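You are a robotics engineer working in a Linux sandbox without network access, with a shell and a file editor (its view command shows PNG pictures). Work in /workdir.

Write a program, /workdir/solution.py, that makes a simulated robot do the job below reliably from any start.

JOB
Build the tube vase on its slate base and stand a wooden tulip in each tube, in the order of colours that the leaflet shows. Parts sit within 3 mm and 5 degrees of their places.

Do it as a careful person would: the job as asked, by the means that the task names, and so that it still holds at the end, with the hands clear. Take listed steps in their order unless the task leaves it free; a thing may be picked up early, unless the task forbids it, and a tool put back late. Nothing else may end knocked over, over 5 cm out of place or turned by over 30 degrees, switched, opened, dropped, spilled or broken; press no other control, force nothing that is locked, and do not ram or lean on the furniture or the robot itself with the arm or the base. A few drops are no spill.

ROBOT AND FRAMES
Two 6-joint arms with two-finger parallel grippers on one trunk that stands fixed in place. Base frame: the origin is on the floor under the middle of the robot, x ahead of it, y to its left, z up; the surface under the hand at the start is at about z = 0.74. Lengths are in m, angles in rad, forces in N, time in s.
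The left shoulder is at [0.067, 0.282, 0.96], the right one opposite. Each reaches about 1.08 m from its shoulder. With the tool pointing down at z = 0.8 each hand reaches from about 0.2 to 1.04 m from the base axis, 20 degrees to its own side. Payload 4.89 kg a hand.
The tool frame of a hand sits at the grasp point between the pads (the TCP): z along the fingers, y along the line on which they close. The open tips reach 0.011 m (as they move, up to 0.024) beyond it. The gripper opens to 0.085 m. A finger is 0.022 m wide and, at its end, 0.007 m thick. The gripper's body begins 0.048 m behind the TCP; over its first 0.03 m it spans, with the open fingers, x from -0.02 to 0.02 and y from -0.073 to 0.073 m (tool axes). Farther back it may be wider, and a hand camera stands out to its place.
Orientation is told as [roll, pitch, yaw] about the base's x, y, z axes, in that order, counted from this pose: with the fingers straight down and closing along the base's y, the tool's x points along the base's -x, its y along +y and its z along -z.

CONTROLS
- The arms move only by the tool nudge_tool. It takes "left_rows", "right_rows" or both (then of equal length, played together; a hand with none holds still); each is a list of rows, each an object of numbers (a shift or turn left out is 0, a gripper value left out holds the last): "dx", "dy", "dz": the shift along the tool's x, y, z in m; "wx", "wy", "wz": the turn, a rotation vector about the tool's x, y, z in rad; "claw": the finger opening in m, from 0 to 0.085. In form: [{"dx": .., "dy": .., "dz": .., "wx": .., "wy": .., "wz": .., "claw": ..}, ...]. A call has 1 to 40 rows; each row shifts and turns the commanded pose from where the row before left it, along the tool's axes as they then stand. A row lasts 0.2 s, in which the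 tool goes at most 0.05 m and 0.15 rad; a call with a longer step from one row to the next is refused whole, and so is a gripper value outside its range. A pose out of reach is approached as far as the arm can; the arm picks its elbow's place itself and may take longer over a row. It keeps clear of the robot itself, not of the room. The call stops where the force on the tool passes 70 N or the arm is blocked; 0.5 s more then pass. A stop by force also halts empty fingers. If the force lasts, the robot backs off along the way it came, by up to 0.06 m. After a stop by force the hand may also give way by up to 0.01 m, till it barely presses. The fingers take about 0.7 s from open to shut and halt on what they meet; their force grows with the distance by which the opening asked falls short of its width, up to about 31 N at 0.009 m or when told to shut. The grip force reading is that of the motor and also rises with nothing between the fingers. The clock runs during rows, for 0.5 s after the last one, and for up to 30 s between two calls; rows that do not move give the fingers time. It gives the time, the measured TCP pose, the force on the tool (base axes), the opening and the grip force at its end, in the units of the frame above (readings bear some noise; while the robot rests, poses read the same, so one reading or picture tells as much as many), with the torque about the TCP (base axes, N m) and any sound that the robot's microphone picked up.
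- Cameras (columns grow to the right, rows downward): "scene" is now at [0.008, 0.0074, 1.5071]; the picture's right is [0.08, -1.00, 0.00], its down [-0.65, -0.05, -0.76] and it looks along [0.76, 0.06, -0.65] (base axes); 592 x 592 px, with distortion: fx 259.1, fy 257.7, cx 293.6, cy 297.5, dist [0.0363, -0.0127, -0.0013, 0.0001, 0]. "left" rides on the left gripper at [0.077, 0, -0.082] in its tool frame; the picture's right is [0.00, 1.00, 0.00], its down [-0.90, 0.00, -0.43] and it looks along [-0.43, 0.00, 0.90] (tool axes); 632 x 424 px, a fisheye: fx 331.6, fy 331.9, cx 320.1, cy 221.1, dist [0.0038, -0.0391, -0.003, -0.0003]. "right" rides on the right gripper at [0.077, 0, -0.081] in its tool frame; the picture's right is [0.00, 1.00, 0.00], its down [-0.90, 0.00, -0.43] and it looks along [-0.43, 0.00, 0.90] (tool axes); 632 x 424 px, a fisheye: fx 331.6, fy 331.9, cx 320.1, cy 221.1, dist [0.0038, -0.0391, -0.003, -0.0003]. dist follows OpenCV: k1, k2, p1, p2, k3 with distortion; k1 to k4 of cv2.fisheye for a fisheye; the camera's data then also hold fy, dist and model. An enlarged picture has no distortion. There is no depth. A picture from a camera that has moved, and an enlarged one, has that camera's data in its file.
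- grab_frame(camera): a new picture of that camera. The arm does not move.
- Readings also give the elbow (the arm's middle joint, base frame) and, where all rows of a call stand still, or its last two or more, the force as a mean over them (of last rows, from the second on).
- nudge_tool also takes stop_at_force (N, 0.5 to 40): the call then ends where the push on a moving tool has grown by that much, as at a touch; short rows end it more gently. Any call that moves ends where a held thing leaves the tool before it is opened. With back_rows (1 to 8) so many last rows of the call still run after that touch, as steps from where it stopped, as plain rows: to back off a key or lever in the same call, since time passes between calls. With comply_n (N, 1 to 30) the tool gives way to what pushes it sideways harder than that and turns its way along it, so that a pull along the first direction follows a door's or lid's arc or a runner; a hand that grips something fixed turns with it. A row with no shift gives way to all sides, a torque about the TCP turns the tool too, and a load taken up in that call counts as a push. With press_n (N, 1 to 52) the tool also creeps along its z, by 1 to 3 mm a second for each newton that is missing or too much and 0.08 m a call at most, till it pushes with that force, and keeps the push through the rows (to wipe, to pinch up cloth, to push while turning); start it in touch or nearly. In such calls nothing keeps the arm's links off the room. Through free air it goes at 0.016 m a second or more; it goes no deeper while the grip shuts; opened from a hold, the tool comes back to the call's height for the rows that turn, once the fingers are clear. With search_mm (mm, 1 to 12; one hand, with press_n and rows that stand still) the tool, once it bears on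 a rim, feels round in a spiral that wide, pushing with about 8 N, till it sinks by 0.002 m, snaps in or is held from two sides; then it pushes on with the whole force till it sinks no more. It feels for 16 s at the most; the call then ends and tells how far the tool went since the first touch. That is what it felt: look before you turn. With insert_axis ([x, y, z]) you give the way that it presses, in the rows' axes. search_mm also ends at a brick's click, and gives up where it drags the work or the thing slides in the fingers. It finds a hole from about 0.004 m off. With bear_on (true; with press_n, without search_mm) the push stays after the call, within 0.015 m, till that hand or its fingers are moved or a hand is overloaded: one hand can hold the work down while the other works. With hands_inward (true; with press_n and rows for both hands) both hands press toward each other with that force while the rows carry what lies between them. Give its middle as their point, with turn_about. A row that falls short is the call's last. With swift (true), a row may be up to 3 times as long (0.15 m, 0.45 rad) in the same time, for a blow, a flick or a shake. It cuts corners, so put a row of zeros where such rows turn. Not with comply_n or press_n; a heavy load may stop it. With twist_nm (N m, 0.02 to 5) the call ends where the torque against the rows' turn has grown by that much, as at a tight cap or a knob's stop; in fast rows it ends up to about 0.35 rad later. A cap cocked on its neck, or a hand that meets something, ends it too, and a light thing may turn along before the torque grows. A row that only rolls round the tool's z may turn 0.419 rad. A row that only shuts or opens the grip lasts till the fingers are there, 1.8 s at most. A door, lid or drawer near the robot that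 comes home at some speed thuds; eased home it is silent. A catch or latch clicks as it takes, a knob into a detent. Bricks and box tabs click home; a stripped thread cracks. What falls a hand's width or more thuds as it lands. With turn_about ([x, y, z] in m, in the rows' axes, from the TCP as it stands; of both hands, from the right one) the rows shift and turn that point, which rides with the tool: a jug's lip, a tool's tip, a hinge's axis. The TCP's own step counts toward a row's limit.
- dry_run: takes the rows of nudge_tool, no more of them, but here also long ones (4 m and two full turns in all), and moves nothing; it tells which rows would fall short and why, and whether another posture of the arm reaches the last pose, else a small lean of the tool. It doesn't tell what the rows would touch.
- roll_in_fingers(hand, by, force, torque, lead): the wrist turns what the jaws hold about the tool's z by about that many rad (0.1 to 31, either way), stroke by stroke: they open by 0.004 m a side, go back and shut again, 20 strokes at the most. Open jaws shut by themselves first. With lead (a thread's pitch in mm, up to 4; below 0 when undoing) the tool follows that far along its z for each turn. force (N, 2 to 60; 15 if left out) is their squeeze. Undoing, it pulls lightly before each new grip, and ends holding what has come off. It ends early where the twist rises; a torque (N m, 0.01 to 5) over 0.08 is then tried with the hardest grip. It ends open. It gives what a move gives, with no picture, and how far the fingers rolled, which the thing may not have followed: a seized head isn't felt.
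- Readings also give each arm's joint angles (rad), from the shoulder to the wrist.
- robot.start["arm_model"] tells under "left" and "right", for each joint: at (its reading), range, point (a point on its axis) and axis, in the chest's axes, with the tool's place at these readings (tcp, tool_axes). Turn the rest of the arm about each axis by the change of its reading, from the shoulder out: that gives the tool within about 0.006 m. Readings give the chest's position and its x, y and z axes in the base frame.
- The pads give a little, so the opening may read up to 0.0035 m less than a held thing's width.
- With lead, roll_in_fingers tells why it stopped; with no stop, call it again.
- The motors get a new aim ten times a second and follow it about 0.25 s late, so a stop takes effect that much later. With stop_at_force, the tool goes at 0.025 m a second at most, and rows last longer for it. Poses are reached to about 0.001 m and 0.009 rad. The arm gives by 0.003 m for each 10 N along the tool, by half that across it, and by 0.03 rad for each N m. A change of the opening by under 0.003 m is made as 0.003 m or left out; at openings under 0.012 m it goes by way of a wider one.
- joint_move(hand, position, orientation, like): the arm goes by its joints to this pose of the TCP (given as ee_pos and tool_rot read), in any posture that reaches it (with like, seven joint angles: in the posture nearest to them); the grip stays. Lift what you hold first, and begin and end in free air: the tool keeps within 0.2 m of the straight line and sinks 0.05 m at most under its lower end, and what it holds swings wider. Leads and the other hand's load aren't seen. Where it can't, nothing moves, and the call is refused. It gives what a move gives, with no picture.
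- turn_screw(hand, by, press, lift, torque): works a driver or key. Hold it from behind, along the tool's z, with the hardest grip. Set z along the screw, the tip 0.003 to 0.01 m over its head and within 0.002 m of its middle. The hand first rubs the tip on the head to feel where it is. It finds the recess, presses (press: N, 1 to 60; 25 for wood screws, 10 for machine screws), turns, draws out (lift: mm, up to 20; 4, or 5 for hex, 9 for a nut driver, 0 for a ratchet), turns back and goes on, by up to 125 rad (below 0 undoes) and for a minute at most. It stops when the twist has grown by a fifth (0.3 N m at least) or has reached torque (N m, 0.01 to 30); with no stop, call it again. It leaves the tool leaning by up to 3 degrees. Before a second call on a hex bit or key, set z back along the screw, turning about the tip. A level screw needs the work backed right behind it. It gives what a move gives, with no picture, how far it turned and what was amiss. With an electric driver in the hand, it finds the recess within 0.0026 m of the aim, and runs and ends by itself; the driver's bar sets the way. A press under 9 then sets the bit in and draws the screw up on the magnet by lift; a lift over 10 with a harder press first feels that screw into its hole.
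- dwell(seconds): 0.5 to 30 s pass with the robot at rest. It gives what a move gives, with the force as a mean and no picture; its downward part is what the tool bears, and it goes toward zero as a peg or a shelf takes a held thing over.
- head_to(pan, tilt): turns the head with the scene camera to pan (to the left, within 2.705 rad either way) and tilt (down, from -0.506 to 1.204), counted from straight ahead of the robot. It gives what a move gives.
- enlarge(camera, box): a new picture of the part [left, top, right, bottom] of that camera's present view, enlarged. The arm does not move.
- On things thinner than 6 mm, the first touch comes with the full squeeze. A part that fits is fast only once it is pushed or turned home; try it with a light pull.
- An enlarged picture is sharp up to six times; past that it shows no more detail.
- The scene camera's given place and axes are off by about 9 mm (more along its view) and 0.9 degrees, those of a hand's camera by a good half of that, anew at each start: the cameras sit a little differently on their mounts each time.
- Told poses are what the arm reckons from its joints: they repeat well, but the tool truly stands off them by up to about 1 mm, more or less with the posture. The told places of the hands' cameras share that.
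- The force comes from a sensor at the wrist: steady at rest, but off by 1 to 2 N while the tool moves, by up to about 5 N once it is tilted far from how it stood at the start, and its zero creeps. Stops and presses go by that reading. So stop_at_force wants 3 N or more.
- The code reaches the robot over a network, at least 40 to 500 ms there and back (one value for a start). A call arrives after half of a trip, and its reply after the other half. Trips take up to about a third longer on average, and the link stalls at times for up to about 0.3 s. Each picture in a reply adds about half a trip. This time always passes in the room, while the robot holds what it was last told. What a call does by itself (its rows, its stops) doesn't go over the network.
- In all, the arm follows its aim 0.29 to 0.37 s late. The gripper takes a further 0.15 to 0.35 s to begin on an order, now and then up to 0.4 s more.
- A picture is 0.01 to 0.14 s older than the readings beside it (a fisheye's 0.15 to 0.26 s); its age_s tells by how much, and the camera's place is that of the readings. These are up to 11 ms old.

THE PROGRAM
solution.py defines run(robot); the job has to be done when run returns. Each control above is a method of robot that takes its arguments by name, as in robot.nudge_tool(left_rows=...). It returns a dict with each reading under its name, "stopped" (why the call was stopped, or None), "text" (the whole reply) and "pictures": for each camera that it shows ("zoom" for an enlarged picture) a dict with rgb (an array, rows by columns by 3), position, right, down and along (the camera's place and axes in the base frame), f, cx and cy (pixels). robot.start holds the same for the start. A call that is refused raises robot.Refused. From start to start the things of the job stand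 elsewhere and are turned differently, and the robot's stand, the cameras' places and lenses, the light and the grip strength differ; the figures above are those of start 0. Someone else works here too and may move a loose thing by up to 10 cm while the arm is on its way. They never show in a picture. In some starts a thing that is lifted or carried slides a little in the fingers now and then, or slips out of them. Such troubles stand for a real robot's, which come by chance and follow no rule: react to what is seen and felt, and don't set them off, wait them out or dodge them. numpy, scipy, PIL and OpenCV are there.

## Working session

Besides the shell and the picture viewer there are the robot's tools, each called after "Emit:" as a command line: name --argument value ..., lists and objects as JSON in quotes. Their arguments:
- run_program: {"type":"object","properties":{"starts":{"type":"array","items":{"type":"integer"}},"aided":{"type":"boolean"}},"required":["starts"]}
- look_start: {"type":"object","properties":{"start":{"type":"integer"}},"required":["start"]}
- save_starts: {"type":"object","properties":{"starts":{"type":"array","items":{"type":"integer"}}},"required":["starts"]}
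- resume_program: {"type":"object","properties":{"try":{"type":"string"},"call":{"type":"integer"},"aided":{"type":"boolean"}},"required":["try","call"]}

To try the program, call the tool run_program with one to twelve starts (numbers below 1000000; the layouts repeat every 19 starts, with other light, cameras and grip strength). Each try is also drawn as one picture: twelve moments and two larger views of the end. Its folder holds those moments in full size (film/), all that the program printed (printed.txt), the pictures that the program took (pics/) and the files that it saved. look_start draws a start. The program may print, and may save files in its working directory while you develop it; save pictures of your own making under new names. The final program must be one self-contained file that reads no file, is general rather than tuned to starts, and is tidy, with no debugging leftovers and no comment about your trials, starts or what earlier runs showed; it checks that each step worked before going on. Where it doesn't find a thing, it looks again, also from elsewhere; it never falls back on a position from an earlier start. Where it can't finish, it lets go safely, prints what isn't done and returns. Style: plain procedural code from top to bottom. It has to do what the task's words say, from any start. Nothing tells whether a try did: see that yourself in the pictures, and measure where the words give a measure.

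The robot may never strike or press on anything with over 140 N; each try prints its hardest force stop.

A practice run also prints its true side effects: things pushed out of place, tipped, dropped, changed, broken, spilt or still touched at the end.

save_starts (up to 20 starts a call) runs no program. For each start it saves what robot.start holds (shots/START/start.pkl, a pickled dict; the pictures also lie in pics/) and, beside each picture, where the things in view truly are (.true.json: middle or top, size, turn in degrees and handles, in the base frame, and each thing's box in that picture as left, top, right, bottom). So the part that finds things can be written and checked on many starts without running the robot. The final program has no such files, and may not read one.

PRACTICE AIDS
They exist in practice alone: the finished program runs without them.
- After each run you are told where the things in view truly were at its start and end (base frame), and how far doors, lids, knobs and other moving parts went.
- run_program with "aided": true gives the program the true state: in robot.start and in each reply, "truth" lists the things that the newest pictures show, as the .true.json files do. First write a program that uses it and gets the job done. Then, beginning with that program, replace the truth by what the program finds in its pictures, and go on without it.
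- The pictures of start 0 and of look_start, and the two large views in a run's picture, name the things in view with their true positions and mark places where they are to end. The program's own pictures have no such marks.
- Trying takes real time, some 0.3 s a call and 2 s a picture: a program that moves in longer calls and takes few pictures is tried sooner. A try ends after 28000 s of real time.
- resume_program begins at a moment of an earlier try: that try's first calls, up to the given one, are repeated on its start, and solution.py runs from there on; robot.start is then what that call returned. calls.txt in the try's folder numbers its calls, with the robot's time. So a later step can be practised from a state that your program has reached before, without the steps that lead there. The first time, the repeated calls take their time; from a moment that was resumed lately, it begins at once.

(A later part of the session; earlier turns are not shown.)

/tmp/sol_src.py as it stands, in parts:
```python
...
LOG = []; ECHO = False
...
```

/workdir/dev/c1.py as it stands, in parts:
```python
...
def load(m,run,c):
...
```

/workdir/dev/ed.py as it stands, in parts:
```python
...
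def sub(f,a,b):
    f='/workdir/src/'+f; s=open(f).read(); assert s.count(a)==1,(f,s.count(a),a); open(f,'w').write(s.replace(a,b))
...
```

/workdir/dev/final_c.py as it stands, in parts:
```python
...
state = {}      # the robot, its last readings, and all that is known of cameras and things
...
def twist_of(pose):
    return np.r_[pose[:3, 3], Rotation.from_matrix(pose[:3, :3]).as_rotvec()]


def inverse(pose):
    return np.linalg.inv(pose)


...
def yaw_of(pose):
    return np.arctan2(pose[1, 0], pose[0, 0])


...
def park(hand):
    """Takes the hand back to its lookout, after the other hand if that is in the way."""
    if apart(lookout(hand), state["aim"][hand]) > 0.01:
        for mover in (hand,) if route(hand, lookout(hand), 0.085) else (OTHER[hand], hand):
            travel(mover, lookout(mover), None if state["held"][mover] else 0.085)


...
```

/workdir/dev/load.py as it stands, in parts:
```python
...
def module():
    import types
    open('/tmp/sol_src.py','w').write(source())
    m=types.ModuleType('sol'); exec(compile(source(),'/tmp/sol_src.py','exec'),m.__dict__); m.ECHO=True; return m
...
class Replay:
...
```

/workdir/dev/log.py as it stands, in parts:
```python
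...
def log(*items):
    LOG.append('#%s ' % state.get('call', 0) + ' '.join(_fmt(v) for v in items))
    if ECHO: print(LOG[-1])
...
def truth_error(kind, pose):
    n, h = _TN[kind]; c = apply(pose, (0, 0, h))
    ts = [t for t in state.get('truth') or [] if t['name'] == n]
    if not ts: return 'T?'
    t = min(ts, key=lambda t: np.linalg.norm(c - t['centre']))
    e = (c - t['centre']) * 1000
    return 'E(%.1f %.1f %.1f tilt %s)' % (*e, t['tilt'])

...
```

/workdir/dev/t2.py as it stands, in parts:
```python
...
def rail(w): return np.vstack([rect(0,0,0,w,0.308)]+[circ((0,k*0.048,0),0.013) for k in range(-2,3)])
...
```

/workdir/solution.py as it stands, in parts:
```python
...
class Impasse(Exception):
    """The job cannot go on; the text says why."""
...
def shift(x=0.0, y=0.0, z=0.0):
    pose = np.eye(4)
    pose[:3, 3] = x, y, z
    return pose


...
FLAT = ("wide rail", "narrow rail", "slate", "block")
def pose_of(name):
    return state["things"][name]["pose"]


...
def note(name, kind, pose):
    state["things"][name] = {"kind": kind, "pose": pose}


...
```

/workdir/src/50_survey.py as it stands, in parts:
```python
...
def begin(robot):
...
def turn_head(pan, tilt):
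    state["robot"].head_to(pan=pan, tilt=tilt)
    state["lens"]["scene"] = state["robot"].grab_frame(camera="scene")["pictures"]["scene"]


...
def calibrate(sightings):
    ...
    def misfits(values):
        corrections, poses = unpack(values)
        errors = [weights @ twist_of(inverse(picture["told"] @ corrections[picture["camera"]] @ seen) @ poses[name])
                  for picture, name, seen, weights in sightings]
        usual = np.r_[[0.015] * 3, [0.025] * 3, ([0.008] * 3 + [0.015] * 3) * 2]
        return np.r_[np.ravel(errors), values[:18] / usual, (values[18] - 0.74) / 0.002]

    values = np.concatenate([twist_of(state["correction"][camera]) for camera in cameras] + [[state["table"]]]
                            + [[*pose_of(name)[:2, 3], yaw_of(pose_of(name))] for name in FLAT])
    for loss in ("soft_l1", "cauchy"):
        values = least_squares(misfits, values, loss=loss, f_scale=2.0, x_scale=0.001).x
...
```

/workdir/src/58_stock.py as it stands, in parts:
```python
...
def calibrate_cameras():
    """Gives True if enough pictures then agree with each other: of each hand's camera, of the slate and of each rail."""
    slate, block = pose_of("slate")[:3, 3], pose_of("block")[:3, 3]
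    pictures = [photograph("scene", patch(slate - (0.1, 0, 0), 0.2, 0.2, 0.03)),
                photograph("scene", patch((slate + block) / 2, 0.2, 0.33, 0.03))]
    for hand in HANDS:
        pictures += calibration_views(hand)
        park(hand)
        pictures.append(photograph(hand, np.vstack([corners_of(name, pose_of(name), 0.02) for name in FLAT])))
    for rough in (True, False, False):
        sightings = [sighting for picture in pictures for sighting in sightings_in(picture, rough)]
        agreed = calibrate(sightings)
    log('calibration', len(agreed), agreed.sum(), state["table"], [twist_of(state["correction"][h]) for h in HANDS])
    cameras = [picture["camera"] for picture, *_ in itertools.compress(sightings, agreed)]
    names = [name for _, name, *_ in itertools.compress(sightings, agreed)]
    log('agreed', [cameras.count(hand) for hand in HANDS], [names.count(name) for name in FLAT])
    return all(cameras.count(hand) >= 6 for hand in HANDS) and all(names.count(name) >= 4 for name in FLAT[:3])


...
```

```bash
cd /workdir; cat dev/rec.py | head -50; (cat src/*.py dev/log.py; cat <<'E'

def build(): pass
_ffp = find_flat_parts
def find_flat_parts(first):
    _ffp(first)
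    log('FOUND', first, [truth_error(k, pose_of(k)) for k in FLAT[:3]], pose_of('block')[:2, 3])
    if first == 0:
        note('block', 'block', shift(0.02, 0.02) @ pose_of('wide rail'))
    if first == 2:
        note('narrow rail', 'narrow rail', shift(-0.2, 0.1) @ pose_of('narrow rail'))
def survey_tubes(): raise Impasse('test over')
E
cat dev/rec.py) > solution.py; python -c "import ast;ast.parse(open('/workdir/solution.py').read())"
```

```text
# ---- development recorder ----
import pickle, time, traceback
_inner_run = run
class _Recorder:
    def __init__(self, robot):
        self._r = robot; self.start = robot.start; self.Refused = robot.Refused
        self.log = [('start', None, self._slim(robot.start))]
    def _slim(self, r):
        r = dict(r)
        r['pictures'] = {k: {a: (cv2.imencode('.png', b, [16, 1])[1] if a == 'rgb' else b) for a, b in v.items()} for k, v in r.get('pictures', {}).items()}
        return r
    def __getattr__(self, name):
        def call(**kw):
            r = getattr(self._r, name)(**kw)
            self.log.append((name, kw, self._slim(r)))
            n = len(self.log) - 1
            if n > 1500: raise RuntimeError('too many calls')
            if r.get('truth'): state['truth'] = r['truth']
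            extra = [l for l in r['text'].split('\n') if name in ('nudge_tool', 'dwell') and not l.startswith(('time_s', 'left_', 'right_', 'chest', 'head pan', 'stops so', 'left joints', 'right joints'))]
            extra = [l.replace('the force on the tool changed by as much as was asked; the commanded pose now lies on the row\'s line, as far along as the tool got', 'force') for l in extra]
            if extra: LOG.append('   #%d t=%.0f ' % (n, r.get('time_s', 0)) + ' | '.join(extra)[:400])
            state['call'] = n
            return r
        return call
def run(robot):
    rec = _Recorder(robot)
    try:
        _inner_run(rec)
    except Exception:
        LOG.append(traceback.format_exc()); print('CRASH', traceback.format_exc().strip().split('\n')[-1])
    open('log.txt', 'w').write('\n'.join(LOG) + '\n')
    pickle.dump({k: state.get(k) for k in ('correction', 'things', 'table', 'mount', 'places', 'held', 'backdrop', 'left bound', 'keep over', 'colours', 'wanted')}, open('state.pkl', 'wb'))
    pickle.dump(rec.log, open('rec.pkl', 'wb'))
```

Emit:
run_program --starts '[199,176,167]' --aided true

```text
start 199: the program ran to its end; ended at 297 s after 109 calls; force stops 0; side effects: none; picture: runs/054_start199/film.png
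truly, at the start (base frame, m): slate base middle [0.832, 0.08, 0.752], turned -93.0 degrees; oak upright middle [0.756, -0.184, 0.822], turned -89.0 degrees; oak upright middle [0.758, -0.264, 0.822], turned -89.0 degrees; wide rail middle [0.658, 0.061, 0.746], turned -90.0 degrees; narrow rail middle [0.732, 0.091, 0.746], turned -90.0 degrees; glass tube middle [0.587, 0.055, 0.809], turned 139.0 degrees; wooden tulip middle [0.808, 0.413, 0.77], turned -88.0 degrees; glass tube middle [0.921, 0.031, 0.809], turned -6.0 degrees; wooden tulip middle [0.812, 0.314, 0.77], turned -88.0 degrees; glass tube middle [0.632, -0.212, 0.809], turned -112.0 degrees; wooden tulip middle [0.804, 0.513, 0.77], turned -88.0 degrees; glass tube middle [0.952, -0.098, 0.809], turned -120.0 degrees; wooden tulip middle [0.81, 0.364, 0.77], turned -88.0 degrees; glass tube middle [1.012, -0.107, 0.809], turned -52.0 degrees; wooden tulip middle [0.806, 0.463, 0.77], turned -88.0 degrees; tulip rest middle [0.805, 0.414, 0.756], turned -88.0 degrees
truly, at the end (base frame, m): slate base middle [0.832, 0.08, 0.752], turned -93.0 degrees; oak upright middle [0.756, -0.184, 0.822], turned -89.0 degrees; oak upright middle [0.758, -0.264, 0.822], turned -89.0 degrees; wide rail middle [0.658, 0.061, 0.746], turned -90.0 degrees; narrow rail middle [0.732, 0.091, 0.746], turned -90.0 degrees; glass tube middle [0.587, 0.055, 0.809], turned 139.0 degrees; wooden tulip middle [0.808, 0.413, 0.77], turned -88.0 degrees; glass tube middle [0.921, 0.031, 0.809], turned -6.0 degrees; wooden tulip middle [0.812, 0.314, 0.77], turned -88.0 degrees; glass tube middle [0.632, -0.212, 0.809], turned -112.0 degrees; wooden tulip middle [0.804, 0.513, 0.77], turned -88.0 degrees; glass tube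 middle [0.952, -0.098, 0.809], turned -120.0 degrees; wooden tulip middle [0.81, 0.364, 0.77], turned -88.0 degrees; glass tube middle [1.012, -0.107, 0.809], turned -52.0 degrees; wooden tulip middle [0.806, 0.463, 0.77], turned -88.0 degrees
Stopped: test over.
Not done: the left upright, the right upright, the wide rail, the narrow rail, the first tube from the left, the second tube from the left, the third tube from the left, the fourth tube from the left, the fifth tube from the left, the first tulip from the right, the second tulip from the right, the third tulip from the right, the fourth tulip from the right, the fifth tulip from the right.

start 176: the program ran to its end; ended at 262 s after 103 calls; force stops 0; side effects: none; picture: runs/054_start176/film.png
truly, at the start (base frame, m): slate base middle [0.793, -0.002, 0.752], turned -80.0 degrees; oak upright middle [0.733, -0.255, 0.822], turned -90.0 degrees; oak upright middle [0.733, -0.335, 0.822], turned -90.0 degrees; wide rail middle [0.594, -0.252, 0.746], turned 94.0 degrees; narrow rail middle [0.68, -0.01, 0.746], turned -91.0 degrees; glass tube middle [0.788, -0.456, 0.809], turned 48.0 degrees; wooden tulip middle [0.732, 0.308, 0.77], turned -91.0 degrees; glass tube middle [0.664, -0.407, 0.809], turned -105.0 degrees; wooden tulip middle [0.73, 0.208, 0.77], turned -91.0 degrees; glass tube middle [0.677, -0.303, 0.809], turned -87.0 degrees; wooden tulip middle [0.734, 0.408, 0.77], turned -91.0 degrees; glass tube middle [0.937, -0.354, 0.809], turned 26.0 degrees; wooden tulip middle [0.731, 0.258, 0.77], turned -91.0 degrees; glass tube middle [0.964, -0.294, 0.809], turned 97.0 degrees; wooden tulip middle [0.733, 0.358, 0.77], turned -91.0 degrees; tube block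 middle [0.765, -0.315, 0.756], turned -90.0 degrees
truly, at the end (base frame, m): slate base middle [0.793, -0.002, 0.752], turned -80.0 degrees; oak upright middle [0.733, -0.255, 0.822], turned -90.0 degrees; oak upright middle [0.733, -0.335, 0.822], turned -90.0 degrees; wide rail middle [0.594, -0.252, 0.746], turned 94.0 degrees; narrow rail middle [0.68, -0.01, 0.746], turned -91.0 degrees; glass tube middle [0.788, -0.456, 0.809], turned 48.0 degrees; wooden tulip middle [0.732, 0.308, 0.77], turned -91.0 degrees; glass tube middle [0.664, -0.407, 0.809], turned -105.0 degrees; wooden tulip middle [0.73, 0.208, 0.77], turned -91.0 degrees; glass tube middle [0.677, -0.303, 0.809], turned -87.0 degrees; wooden tulip middle [0.734, 0.408, 0.77], turned -91.0 degrees; glass tube middle [0.937, -0.354, 0.809], turned 26.0 degrees; wooden tulip middle [0.731, 0.258, 0.77], turned -91.0 degrees; glass tube middle [0.964, -0.294, 0.809], turned 97.0 degrees; wooden tulip middle [0.733, 0.358, 0.77], turned -91.0 degrees; dipping dish middle [0.676, -0.516, 0.756], turned 180.0 degrees
Stopped: the cameras' pictures do not agree with each other.
Not done: the left upright, the right upright, the wide rail, the narrow rail, the first tube from the left, the second tube from the left, the third tube from the left, the fourth tube from the left, the fifth tube from the left, the first tulip from the right, the second tulip from the right, the third tulip from the right, the fourth tulip from the right, the fifth tulip from the right.

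start 167: the program ran to its end; ended at 259 s after 105 calls; force stops 0; side effects: none; picture: runs/054_start167/film.png
truly, at the start (base frame, m): slate base middle [0.772, 0.116, 0.752], turned -91.0 degrees; oak upright middle [0.699, -0.187, 0.822], turned -88.0 degrees; oak upright middle [0.702, -0.267, 0.822], turned -88.0 degrees; wide rail middle [0.572, 0.098, 0.746], turned -83.0 degrees; narrow rail middle [0.678, 0.092, 0.746], turned -93.0 degrees; glass tube middle [1.009, 0.031, 0.809], turned -107.0 degrees; wooden tulip middle [0.723, 0.414, 0.77], turned -90.0 degrees; glass tube middle [0.951, -0.268, 0.809], turned 119.0 degrees; wooden tulip middle [0.723, 0.314, 0.77], turned -90.0 degrees; glass tube middle [0.888, -0.106, 0.809], turned 72.0 degrees; wooden tulip middle [0.723, 0.514, 0.77], turned -90.0 degrees; glass tube middle [0.542, -0.088, 0.809], turned 87.0 degrees; wooden tulip middle [0.723, 0.364, 0.77], turned -90.0 degrees; glass tube middle [0.569, -0.145, 0.809], turned 48.0 degrees; wooden tulip middle [0.723, 0.464, 0.77], turned -90.0 degrees; tulip rest middle [0.72, 0.415, 0.756], turned -90.0 degrees
truly, at the end (base frame, m): slate base middle [0.772, 0.116, 0.752], turned -91.0 degrees; oak upright middle [0.699, -0.187, 0.822], turned -88.0 degrees; oak upright middle [0.702, -0.267, 0.822], turned -88.0 degrees; wide rail middle [0.572, 0.098, 0.746], turned -83.0 degrees; narrow rail middle [0.678, 0.092, 0.746], turned -93.0 degrees; glass tube middle [1.009, 0.031, 0.809], turned -107.0 degrees; wooden tulip middle [0.723, 0.414, 0.77], turned -90.0 degrees; glass tube middle [0.951, -0.268, 0.809], turned 119.0 degrees; wooden tulip middle [0.723, 0.314, 0.77], turned -90.0 degrees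; glass tube middle [0.888, -0.106, 0.809], turned 72.0 degrees; wooden tulip middle [0.723, 0.514, 0.77], turned -90.0 degrees; glass tube middle [0.542, -0.088, 0.809], turned 87.0 degrees; wooden tulip middle [0.723, 0.364, 0.77], turned -90.0 degrees; glass tube middle [0.569, -0.145, 0.809], turned 48.0 degrees; wooden tulip middle [0.723, 0.464, 0.77], turned -90.0 degrees; dipping dish middle [0.67, -0.504, 0.756], turned 180.0 degrees
Stopped: test over.
Not done: the left upright, the right upright, the wide rail, the narrow rail, the first tube from the left, the second tube from the left, the third tube from the left, the fourth tube from the left, the fifth tube from the left, the first tulip from the right, the second tulip from the right, the third tulip from the right, the fourth tulip from the right, the fifth tulip from the right.
```

```bash
cd /workdir; cp dev/final_c.py solution.py; for d in runs/054*; do echo $d; grep -h "FOUND\|agreed\|upright\|flat\|strip" $d/log.txt | cut -c1-170; done
```

```text
runs/054_start167
#5 flat (wide rail narrow rail slate block) [0.5697 0.4977 0.5563 0.2994]
#5 flat (narrow rail slate block) [0.4977 0.5563 0.4318]
#5 flat (narrow rail block) [0.4977 0.4318]
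#5 flat (block) [0.4318]
#5 FOUND 0 (E(34.0 6.0 0.0 tilt 0) E(36.0 6.0 0.0 tilt 0) E(38.0 6.0 0.0 tilt 0)) [0.77 -0.24]
#35 agreed [19 21] [15 15 16 0]
#37 upright [24.05 -12.46 0.7727] [0 0 0.4149] 0
#39 upright [24.09 -12.53 0.7727] [0 0 0.4149] 0
#40 flat (wide rail narrow rail slate block) [0.6278 0.6248 0.627 0.334]
#40 flat (narrow rail slate block) [0.6248 0.627 0.4632]
#40 flat (narrow rail block) [0.6248 0.4632]
#40 flat (block) [0.4632]
#40 FOUND 2 (E(0.0 2.0 0.7 tilt 0) E(-0.0 2.0 0.7 tilt 0) E(0.0 2.0 0.7 tilt 0)) [0.734 -0.24]
#66 agreed [12 15] [14 1 14 3]
#69 flat (wide rail narrow rail slate block) [0.7738 0.5491 0.5035 0.6247]
#69 flat (narrow rail slate block) [0.5491 0.5035 0.6247]
#69 flat (slate block) [0.5035 0.6247]
#69 flat (block) [0.6247]
#69 FOUND 4 (E(0.0 2.0 0.0 tilt 0) E(-0.0 2.0 0.0 tilt 0) E(0.0 2.0 0.0 tilt 0)) [0.734 -0.242]
#99 agreed [22 21] [16 14 16 4]
#101 upright [0.7 -0.186 0.7731] [-0.0006 -0.0016 0.041] 0.8929
#103 upright [0.7027 -0.266 0.7733] [-0.0012 -0.0006 0.0369] 0.8762
#105 strip 0.9937 [[243 55 54] [254 250 73] [115 62 137] [254 255 253] [253 124 60]]
runs/054_start176
#5 flat (wide rail narrow rail slate block) [0.571 0.5818 0.5866 0.5218]
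#5 flat (wide rail narrow rail block) [0.571 0.5818 0.5218]
#5 flat (wide rail block) [0.571 0.5218]
#5 flat (block) [0.5218]
#5 FOUND 0 (E(4.0 -4.0 0.0 tilt 0) E(4.0 -2.0 0.0 tilt 0) E(7.0 -0.0 0.0 tilt 0)) [0.774 -0.32]
#35 agreed [12 12] [3 12 13 1]
#36 flat (wide rail narrow rail slate block) [0.4157 0.7068 0.6481 0.2501]
#36 flat (wide rail slate block) [0.6878 0.6481 0.3985]
#36 flat (slate block) [0.6481 0.3985]
#36 flat (block) [0.3985]
#39 flat (block) [0.4931]
#39 FOUND 2 (E(2.0 0.0 -0.7 tilt 0) E(-0.0 2.0 -0.7 tilt 0) E(1.0 2.0 -0.7 tilt 0)) [0.766 -0.314]
#69 agreed [13 11] [6 1 16 5]
#72 flat (wide rail narrow rail slate block) [0.6414 0.3009 0.4566 0.4354]
#72 flat (narrow rail slate block) [0.3009 0.4566 0.4354]
#72 flat (narrow rail block) [0.3009 0.4354]
#72 flat (narrow rail) [0.3009]
#73 flat (narrow rail) [0.6157]
#73 FOUND 4 (E(0.0 2.0 -0.5 tilt 0) E(-0.0 2.0 -0.5 tilt 0) E(1.0 2.0 -0.5 tilt 0)) [0.766 -0.314]
#103 agreed [12 12] [3 12 12 3]
runs/054_start199
#5 flat (wide rail narrow rail slate block) [0.4775 0.4693 0.4851 0.2656]
#5 flat (wide rail narrow rail block) [0.4775 0.4693 0.2656]
#5 flat (narrow rail block) [0.4693 0.435]
#5 flat (block) [0.435]
#5 FOUND 0 (E(8.0 1.0 0.0 tilt 0) E(10.0 1.0 0.0 tilt 0) E(14.0 0.0 0.0 tilt 0)) [0.804 -0.248]
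#35 agreed [21 24] [14 16 15 6]
#37 upright [0.5895 0.1185 0.7719] [0.0046 0.0024 0.0327] 0.4191
#39 upright [0.5898 0.0374 0.7722] [-0.0024 0.0007 0.0258] 0.5051
#40 flat (wide rail narrow rail slate block) [0.6367 0.5414 0.5969 0.5299]
#40 flat (narrow rail slate block) [0.5414 0.5969 0.4806]
#40 flat (narrow rail block) [0.5414 0.4806]
#40 flat (block) [0.4806]
#40 FOUND 2 (E(0.0 1.0 -0.5 tilt 0) E(0.0 1.0 -0.5 tilt 0) E(0.0 2.0 -0.5 tilt 0)) [0.79 -0.24]
#70 agreed [17 16] [14 2 14 8]
#73 flat (wide rail narrow rail slate block) [0.4336 0.4718 0.4338 0.2987]
#73 flat (wide rail slate block) [0.4336 0.4338 0.4855]
#73 flat (wide rail block) [0.4336 0.4855]
#73 flat (block) [0.4829]
#73 FOUND 4 (E(0.0 1.0 -0.1 tilt 0) E(0.0 1.0 -0.1 tilt 0) E(0.0 0.0 -0.1 tilt 0)) [0.788 -0.244]
#103 agreed [21 21] [14 16 15 4]
#105 upright [0.7563 -0.1839 0.7724] [0.0026 -0.0005 0.0309] 0.8726
#107 upright [0.7583 -0.2638 0.7721] [0.0021 0.0002 0.0284] 0.8945
#109 strip 0.9928 [[140 27 29] [191 147 41] [56 28 75] [196 189 175] [172 62 31]]
```

```bash
cd /workdir/dev; cat > /tmp/e.py <<'E'
from ed import sub
sub('58_stock.py','''    """Gives True if enough pictures then agree with each other: of each hand's camera, of the slate and of each rail."""''',
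'''    """Gives True if enough pictures of each hand's camera, and enough of the slate, then agree with each other."""''')
sub('58_stock.py','''and all(names.count(name) >= 4 for name in FLAT[:3])''','''and names.count("slate") >= 4''')
sub('50_survey.py','''(values[18] - 0.74) / 0.002]

    values = np.concatenate([twist_of(state["correction"][camera]) for camera in cameras] + [[state["table"]]]
                            + [[*pose_of(name)[:2, 3], yaw_of(pose_of(name))] for name in FLAT])
''','''(values[18] - 0.74) / 0.002, (values[19:] - rough) / 0.2]

    rough = np.concatenate([[*pose_of(name)[:2, 3], yaw_of(pose_of(name))] for name in FLAT])
    values = np.concatenate([twist_of(state["correction"][camera]) for camera in cameras] + [[state["table"]], rough])
''')
E
PYTHONPATH=.:$PYTHONPATH python /tmp/e.py
cat > /tmp/r3.py <<'E'
import cv2,numpy as np,glob,sys,pickle
cv2.setNumThreads(1)
from load import *
m=module(); m.ECHO=False
runs=['049_start159','049_start161','052_start186','052_start187','054_start176','054_start167','052_start182','052_start184']
runs+=[d.split('/')[-2] for d in sorted(glob.glob('/workdir/runs/0[34]*/rec.pkl')) if int(d.split('start')[1].split('/')[0])%19==5][-2:]
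for r in runs[int(sys.argv[1])::2]:
    m.LOG.clear(); rp=Replay(r)
    try:
        m.begin(rp)
        for h in m.HANDS: m.park(h)
        m.turn_head(0.0,0.65); m.find_flat_parts(0); ok=m.calibrate_cameras()
        old=pickle.load(open(f'/workdir/runs/{r}/state.pkl','rb'))['correction']
        print(r,ok,m.LOG[-1],[np.round(np.abs(m.twist_of(m.inverse(old[c])@m.state['correction'][c])).max()*1000,3) for c in old],np.round(m.pose_of('block')[:2,3],3),flush=True)
    except (End,KeyError) as e: print(r,'END',e,flush=True)
E
export OMP_NUM_THREADS=1 OPENBLAS_NUM_THREADS=1; for k in 0 1; do PYTHONPATH=.:$PYTHONPATH timeout 130 python /tmp/r3.py $k > /tmp/r3_$k.txt 2>&1 & done; wait; cat /tmp/r3_*.txt; python strip.py final_d.py; diff final_c.py final_d.py
```

```text
049_start159 True #0 agreed [20 20] [14 14 14 5] [np.float64(0.026), np.float64(0.029), np.float64(0.017)] [ 0.866 -0.266]
052_start186 True #0 agreed [21 20] [14 14 16 4] [np.float64(0.015), np.float64(0.005), np.float64(0.006)] [ 0.733 -0.246]
054_start176 True #0 agreed [13 11] [3 12 13 2] [np.float64(1.127), np.float64(0.351), np.float64(0.819)] [ 0.767 -0.315]
052_start182 True #0 agreed [22 21] [14 14 16 6] [np.float64(0.02), np.float64(0.02), np.float64(0.018)] [ 0.764 -0.316]
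049_start161 True #0 agreed [20 20] [14 15 14 4] [np.float64(0.026), np.float64(0.029), np.float64(0.026)] [ 0.789 -0.242]
052_start187 True #0 agreed [22 19] [15 13 16 4] [np.float64(0.34), np.float64(0.295), np.float64(0.275)] [ 0.764 -0.316]
054_start167 True #0 agreed [20 21] [15 15 16 1] [np.float64(1.991), np.float64(3.99), np.float64(2.432)] [ 0.735 -0.246]
unused top: ['run']
state keys ['aim', 'backdrop', 'colours', 'correction', 'far bound', 'held', 'keep over', 'knocked', 'last seen', 'left bound', 'lens', 'mount', 'near bound', 'off centre', 'places', 'readings', 'robot', 'shoulder', 'table', 'taken from', 'things', 'tried', 'wanted']
2228 lines; longest 148
465a466,467
>     for pose, half, _ in skip:
>         near &= (np.abs(apply(inverse(pose), points)[..., :2]) > half[:2] + 0.8 * shape["boxes"][0, 3] - 0.005).any(axis=2)
834,835c836,838
< def find_flat_parts():
<     """A first, rough look for the slate, the rails and the block, by the scene camera and else by a hand's."""
---
> def find_flat_parts(first):
>     """A rough look for the slate, the rails and the block, from one camera after another, beginning with this look.
>     The block comes last, because two rails side by side look much like it."""
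837c840
<     for camera, aside, width in looks:
---
>     for camera, aside, width in looks[first:] + looks[:first]:
847c850
<             best = np.argmax(shares)
---
>             best = np.argmax([min(share, 0.42) if kind == "block" else share for kind, share in zip(missing, shares)])
888c891
<         return np.r_[np.ravel(errors), values[:18] / usual, (values[18] - 0.74) / 0.002]
---
>         return np.r_[np.ravel(errors), values[:18] / usual, (values[18] - 0.74) / 0.002, (values[19:] - rough) / 0.2]
890,891c893,894
<     values = np.concatenate([twist_of(state["correction"][camera]) for camera in cameras] + [[state["table"]]]
<                             + [[*pose_of(name)[:2, 3], yaw_of(pose_of(name))] for name in FLAT])
---
>     rough = np.concatenate([[*pose_of(name)[:2, 3], yaw_of(pose_of(name))] for name in FLAT])
>     values = np.concatenate([twist_of(state["correction"][camera]) for camera in cameras] + [[state["table"]], rough])
1312c1315
<     """Gives True if the pictures of each hand's camera agree with each other once it is calibrated."""
---
>     """Gives True if enough pictures of each hand's camera, and enough of the slate, then agree with each other."""
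1323,1324c1326,1328
<     cameras = [sighting[0]["camera"] for good, sighting in zip(agreed, sightings) if good]
<     return all(cameras.count(hand) >= 6 for hand in HANDS)
---
>     cameras = [picture["camera"] for picture, *_ in itertools.compress(sightings, agreed)]
>     names = [name for _, name, *_ in itertools.compress(sightings, agreed)]
>     return all(cameras.count(hand) >= 6 for hand in HANDS) and names.count("slate") >= 4
1327a1332
>     """Looks for the uprights in the slots of the block. Gives True if one at least stands there."""
1331a1337
>     return any(pose_of(name) is not None for name in UPRIGHTS)
1393c1399
<     for _ in range(3):
---
>     for first in (0, 2, 4):
1395,1396c1401,1403
<         find_flat_parts()
<         if calibrate_cameras():
---
>         find_flat_parts(first)
>         agreed = calibrate_cameras()
>         if agreed and survey_uprights():
1398c1405
<     else:
---
>     if not agreed:
1403d1409
<     survey_uprights()
```

```bash
cd /workdir; python dev/chk3.py 053
```

```text
(no output)
```

View /workdir/v/a.png

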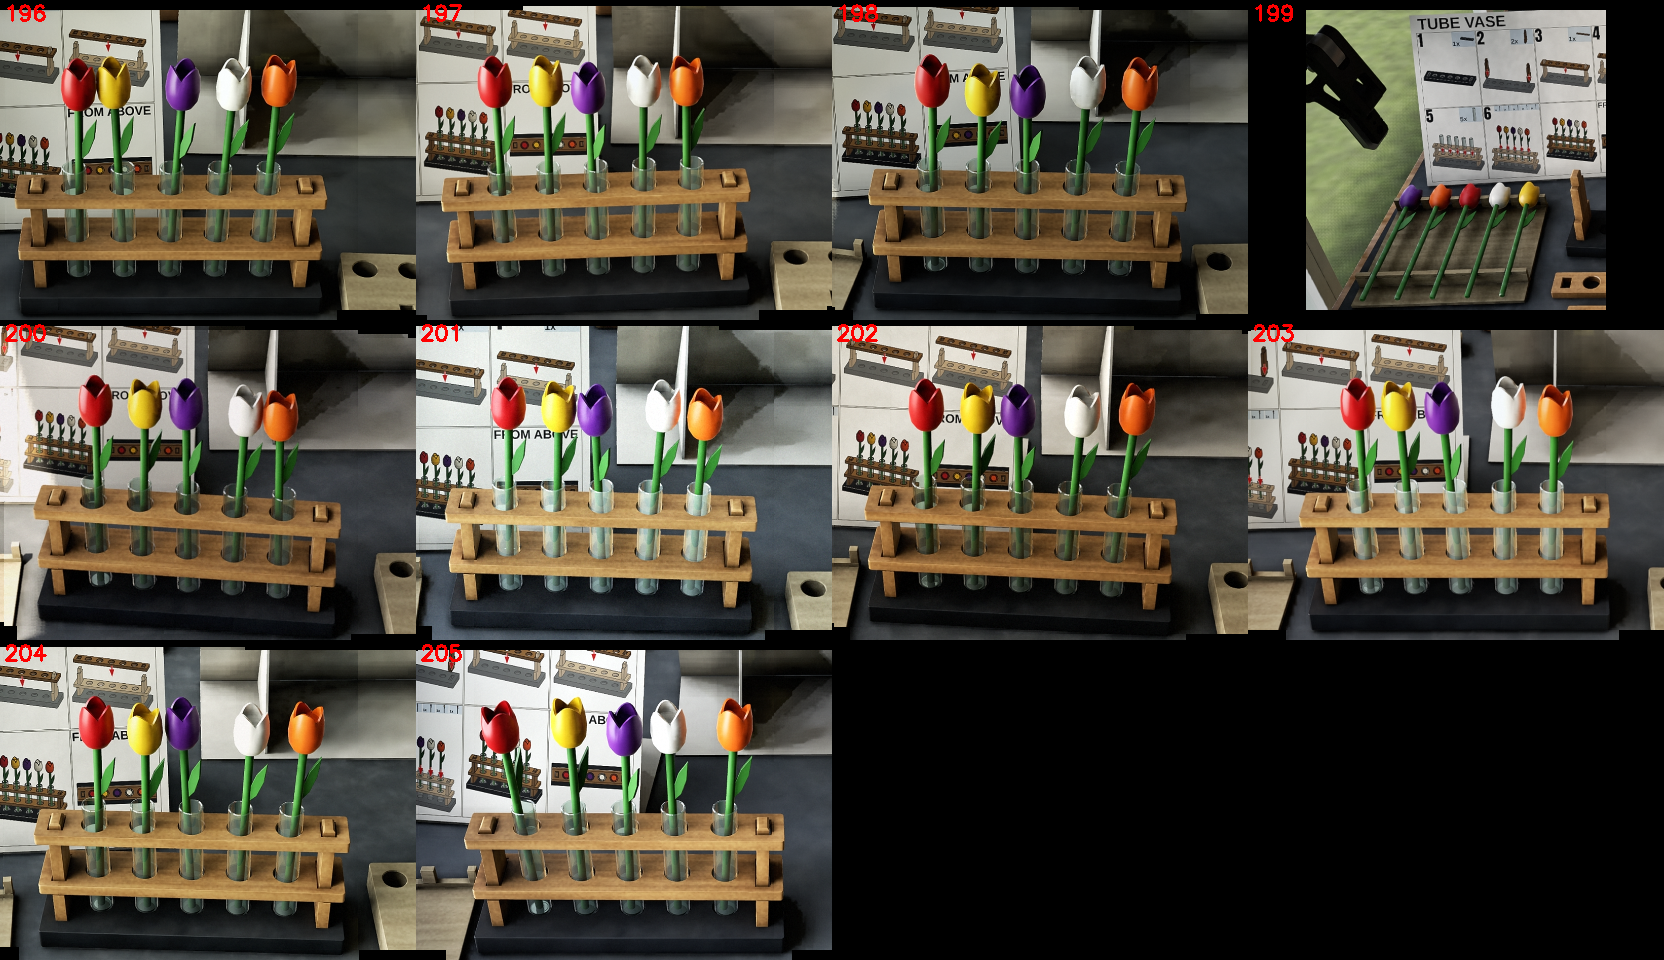

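```bash
cd /workdir/dev; cat > /tmp/r4.py <<'E'
import cv2,numpy as np,glob,sys,pickle,time
cv2.setNumThreads(1)
from load import *
m=module(); m.ECHO=False
ls=m.least_squares
def timed(*a,**k):
    t=time.time(); r=ls(*a,**k); print(' (%.1fs n%d)'%(time.time()-t,r.nfev),end='',flush=True); return r
m.least_squares=timed
for r in sys.argv[1:]:
    m.LOG.clear(); rp=Replay(r); t=time.time()
    m.begin(rp)
    for h in m.HANDS: m.park(h)
    m.turn_head(0.0,0.65); m.find_flat_parts(0); ok=m.calibrate_cameras()
    print(r,ok,m.LOG[-1],round(time.time()-t),flush=True)
E
export OMP_NUM_THREADS=1 OPENBLAS_NUM_THREADS=1; (PYTHONPATH=.:$PYTHONPATH timeout 100 python /tmp/r4.py 052_start184 052_start183 > /tmp/a0 2>&1 &  PYTHONPATH=.:$PYTHONPATH timeout 100 python /tmp/r4.py 054_start167 049_start163 > /tmp/a1 2>&1; wait); cat /tmp/a0 /tmp/a1
```

```text
 (1.5s n18) (0.5s n4) (0.6s n5) (0.4s n4) (0.5s n4) (0.5s n4)052_start184 True #0 agreed [23 22] [16 16 16 4] 35
 (1.7s n18) (0.6s n5) (0.7s n5) (0.5s n4) (0.4s n4) (0.5s n4)052_start183 True #0 agreed [22 21] [14 16 16 4] 32
 (2.5s n27) (0.5s n5) (0.5s n4) (0.5s n5) (0.4s n4) (0.8s n5)054_start167 True #0 agreed [20 21] [15 15 16 1] 33
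 (1.4s n15) (0.7s n6) (0.6s n5) (0.7s n6) (0.5s n5) (0.7s n6)049_start163 True #0 agreed [22 20] [14 16 14 5] 32
```

```bash
cd /workdir; cp dev/final_d.py solution.py; cp -r src src_v9; python -c "import ast;ast.parse(open('solution.py').read())"; python -m pyflakes solution.py 2>/dev/null | head; grep -c "log('" solution.py; md5sum solution.py
```

```text
0
261bf7d89a242733272cb99bae4c5113  solution.py
```

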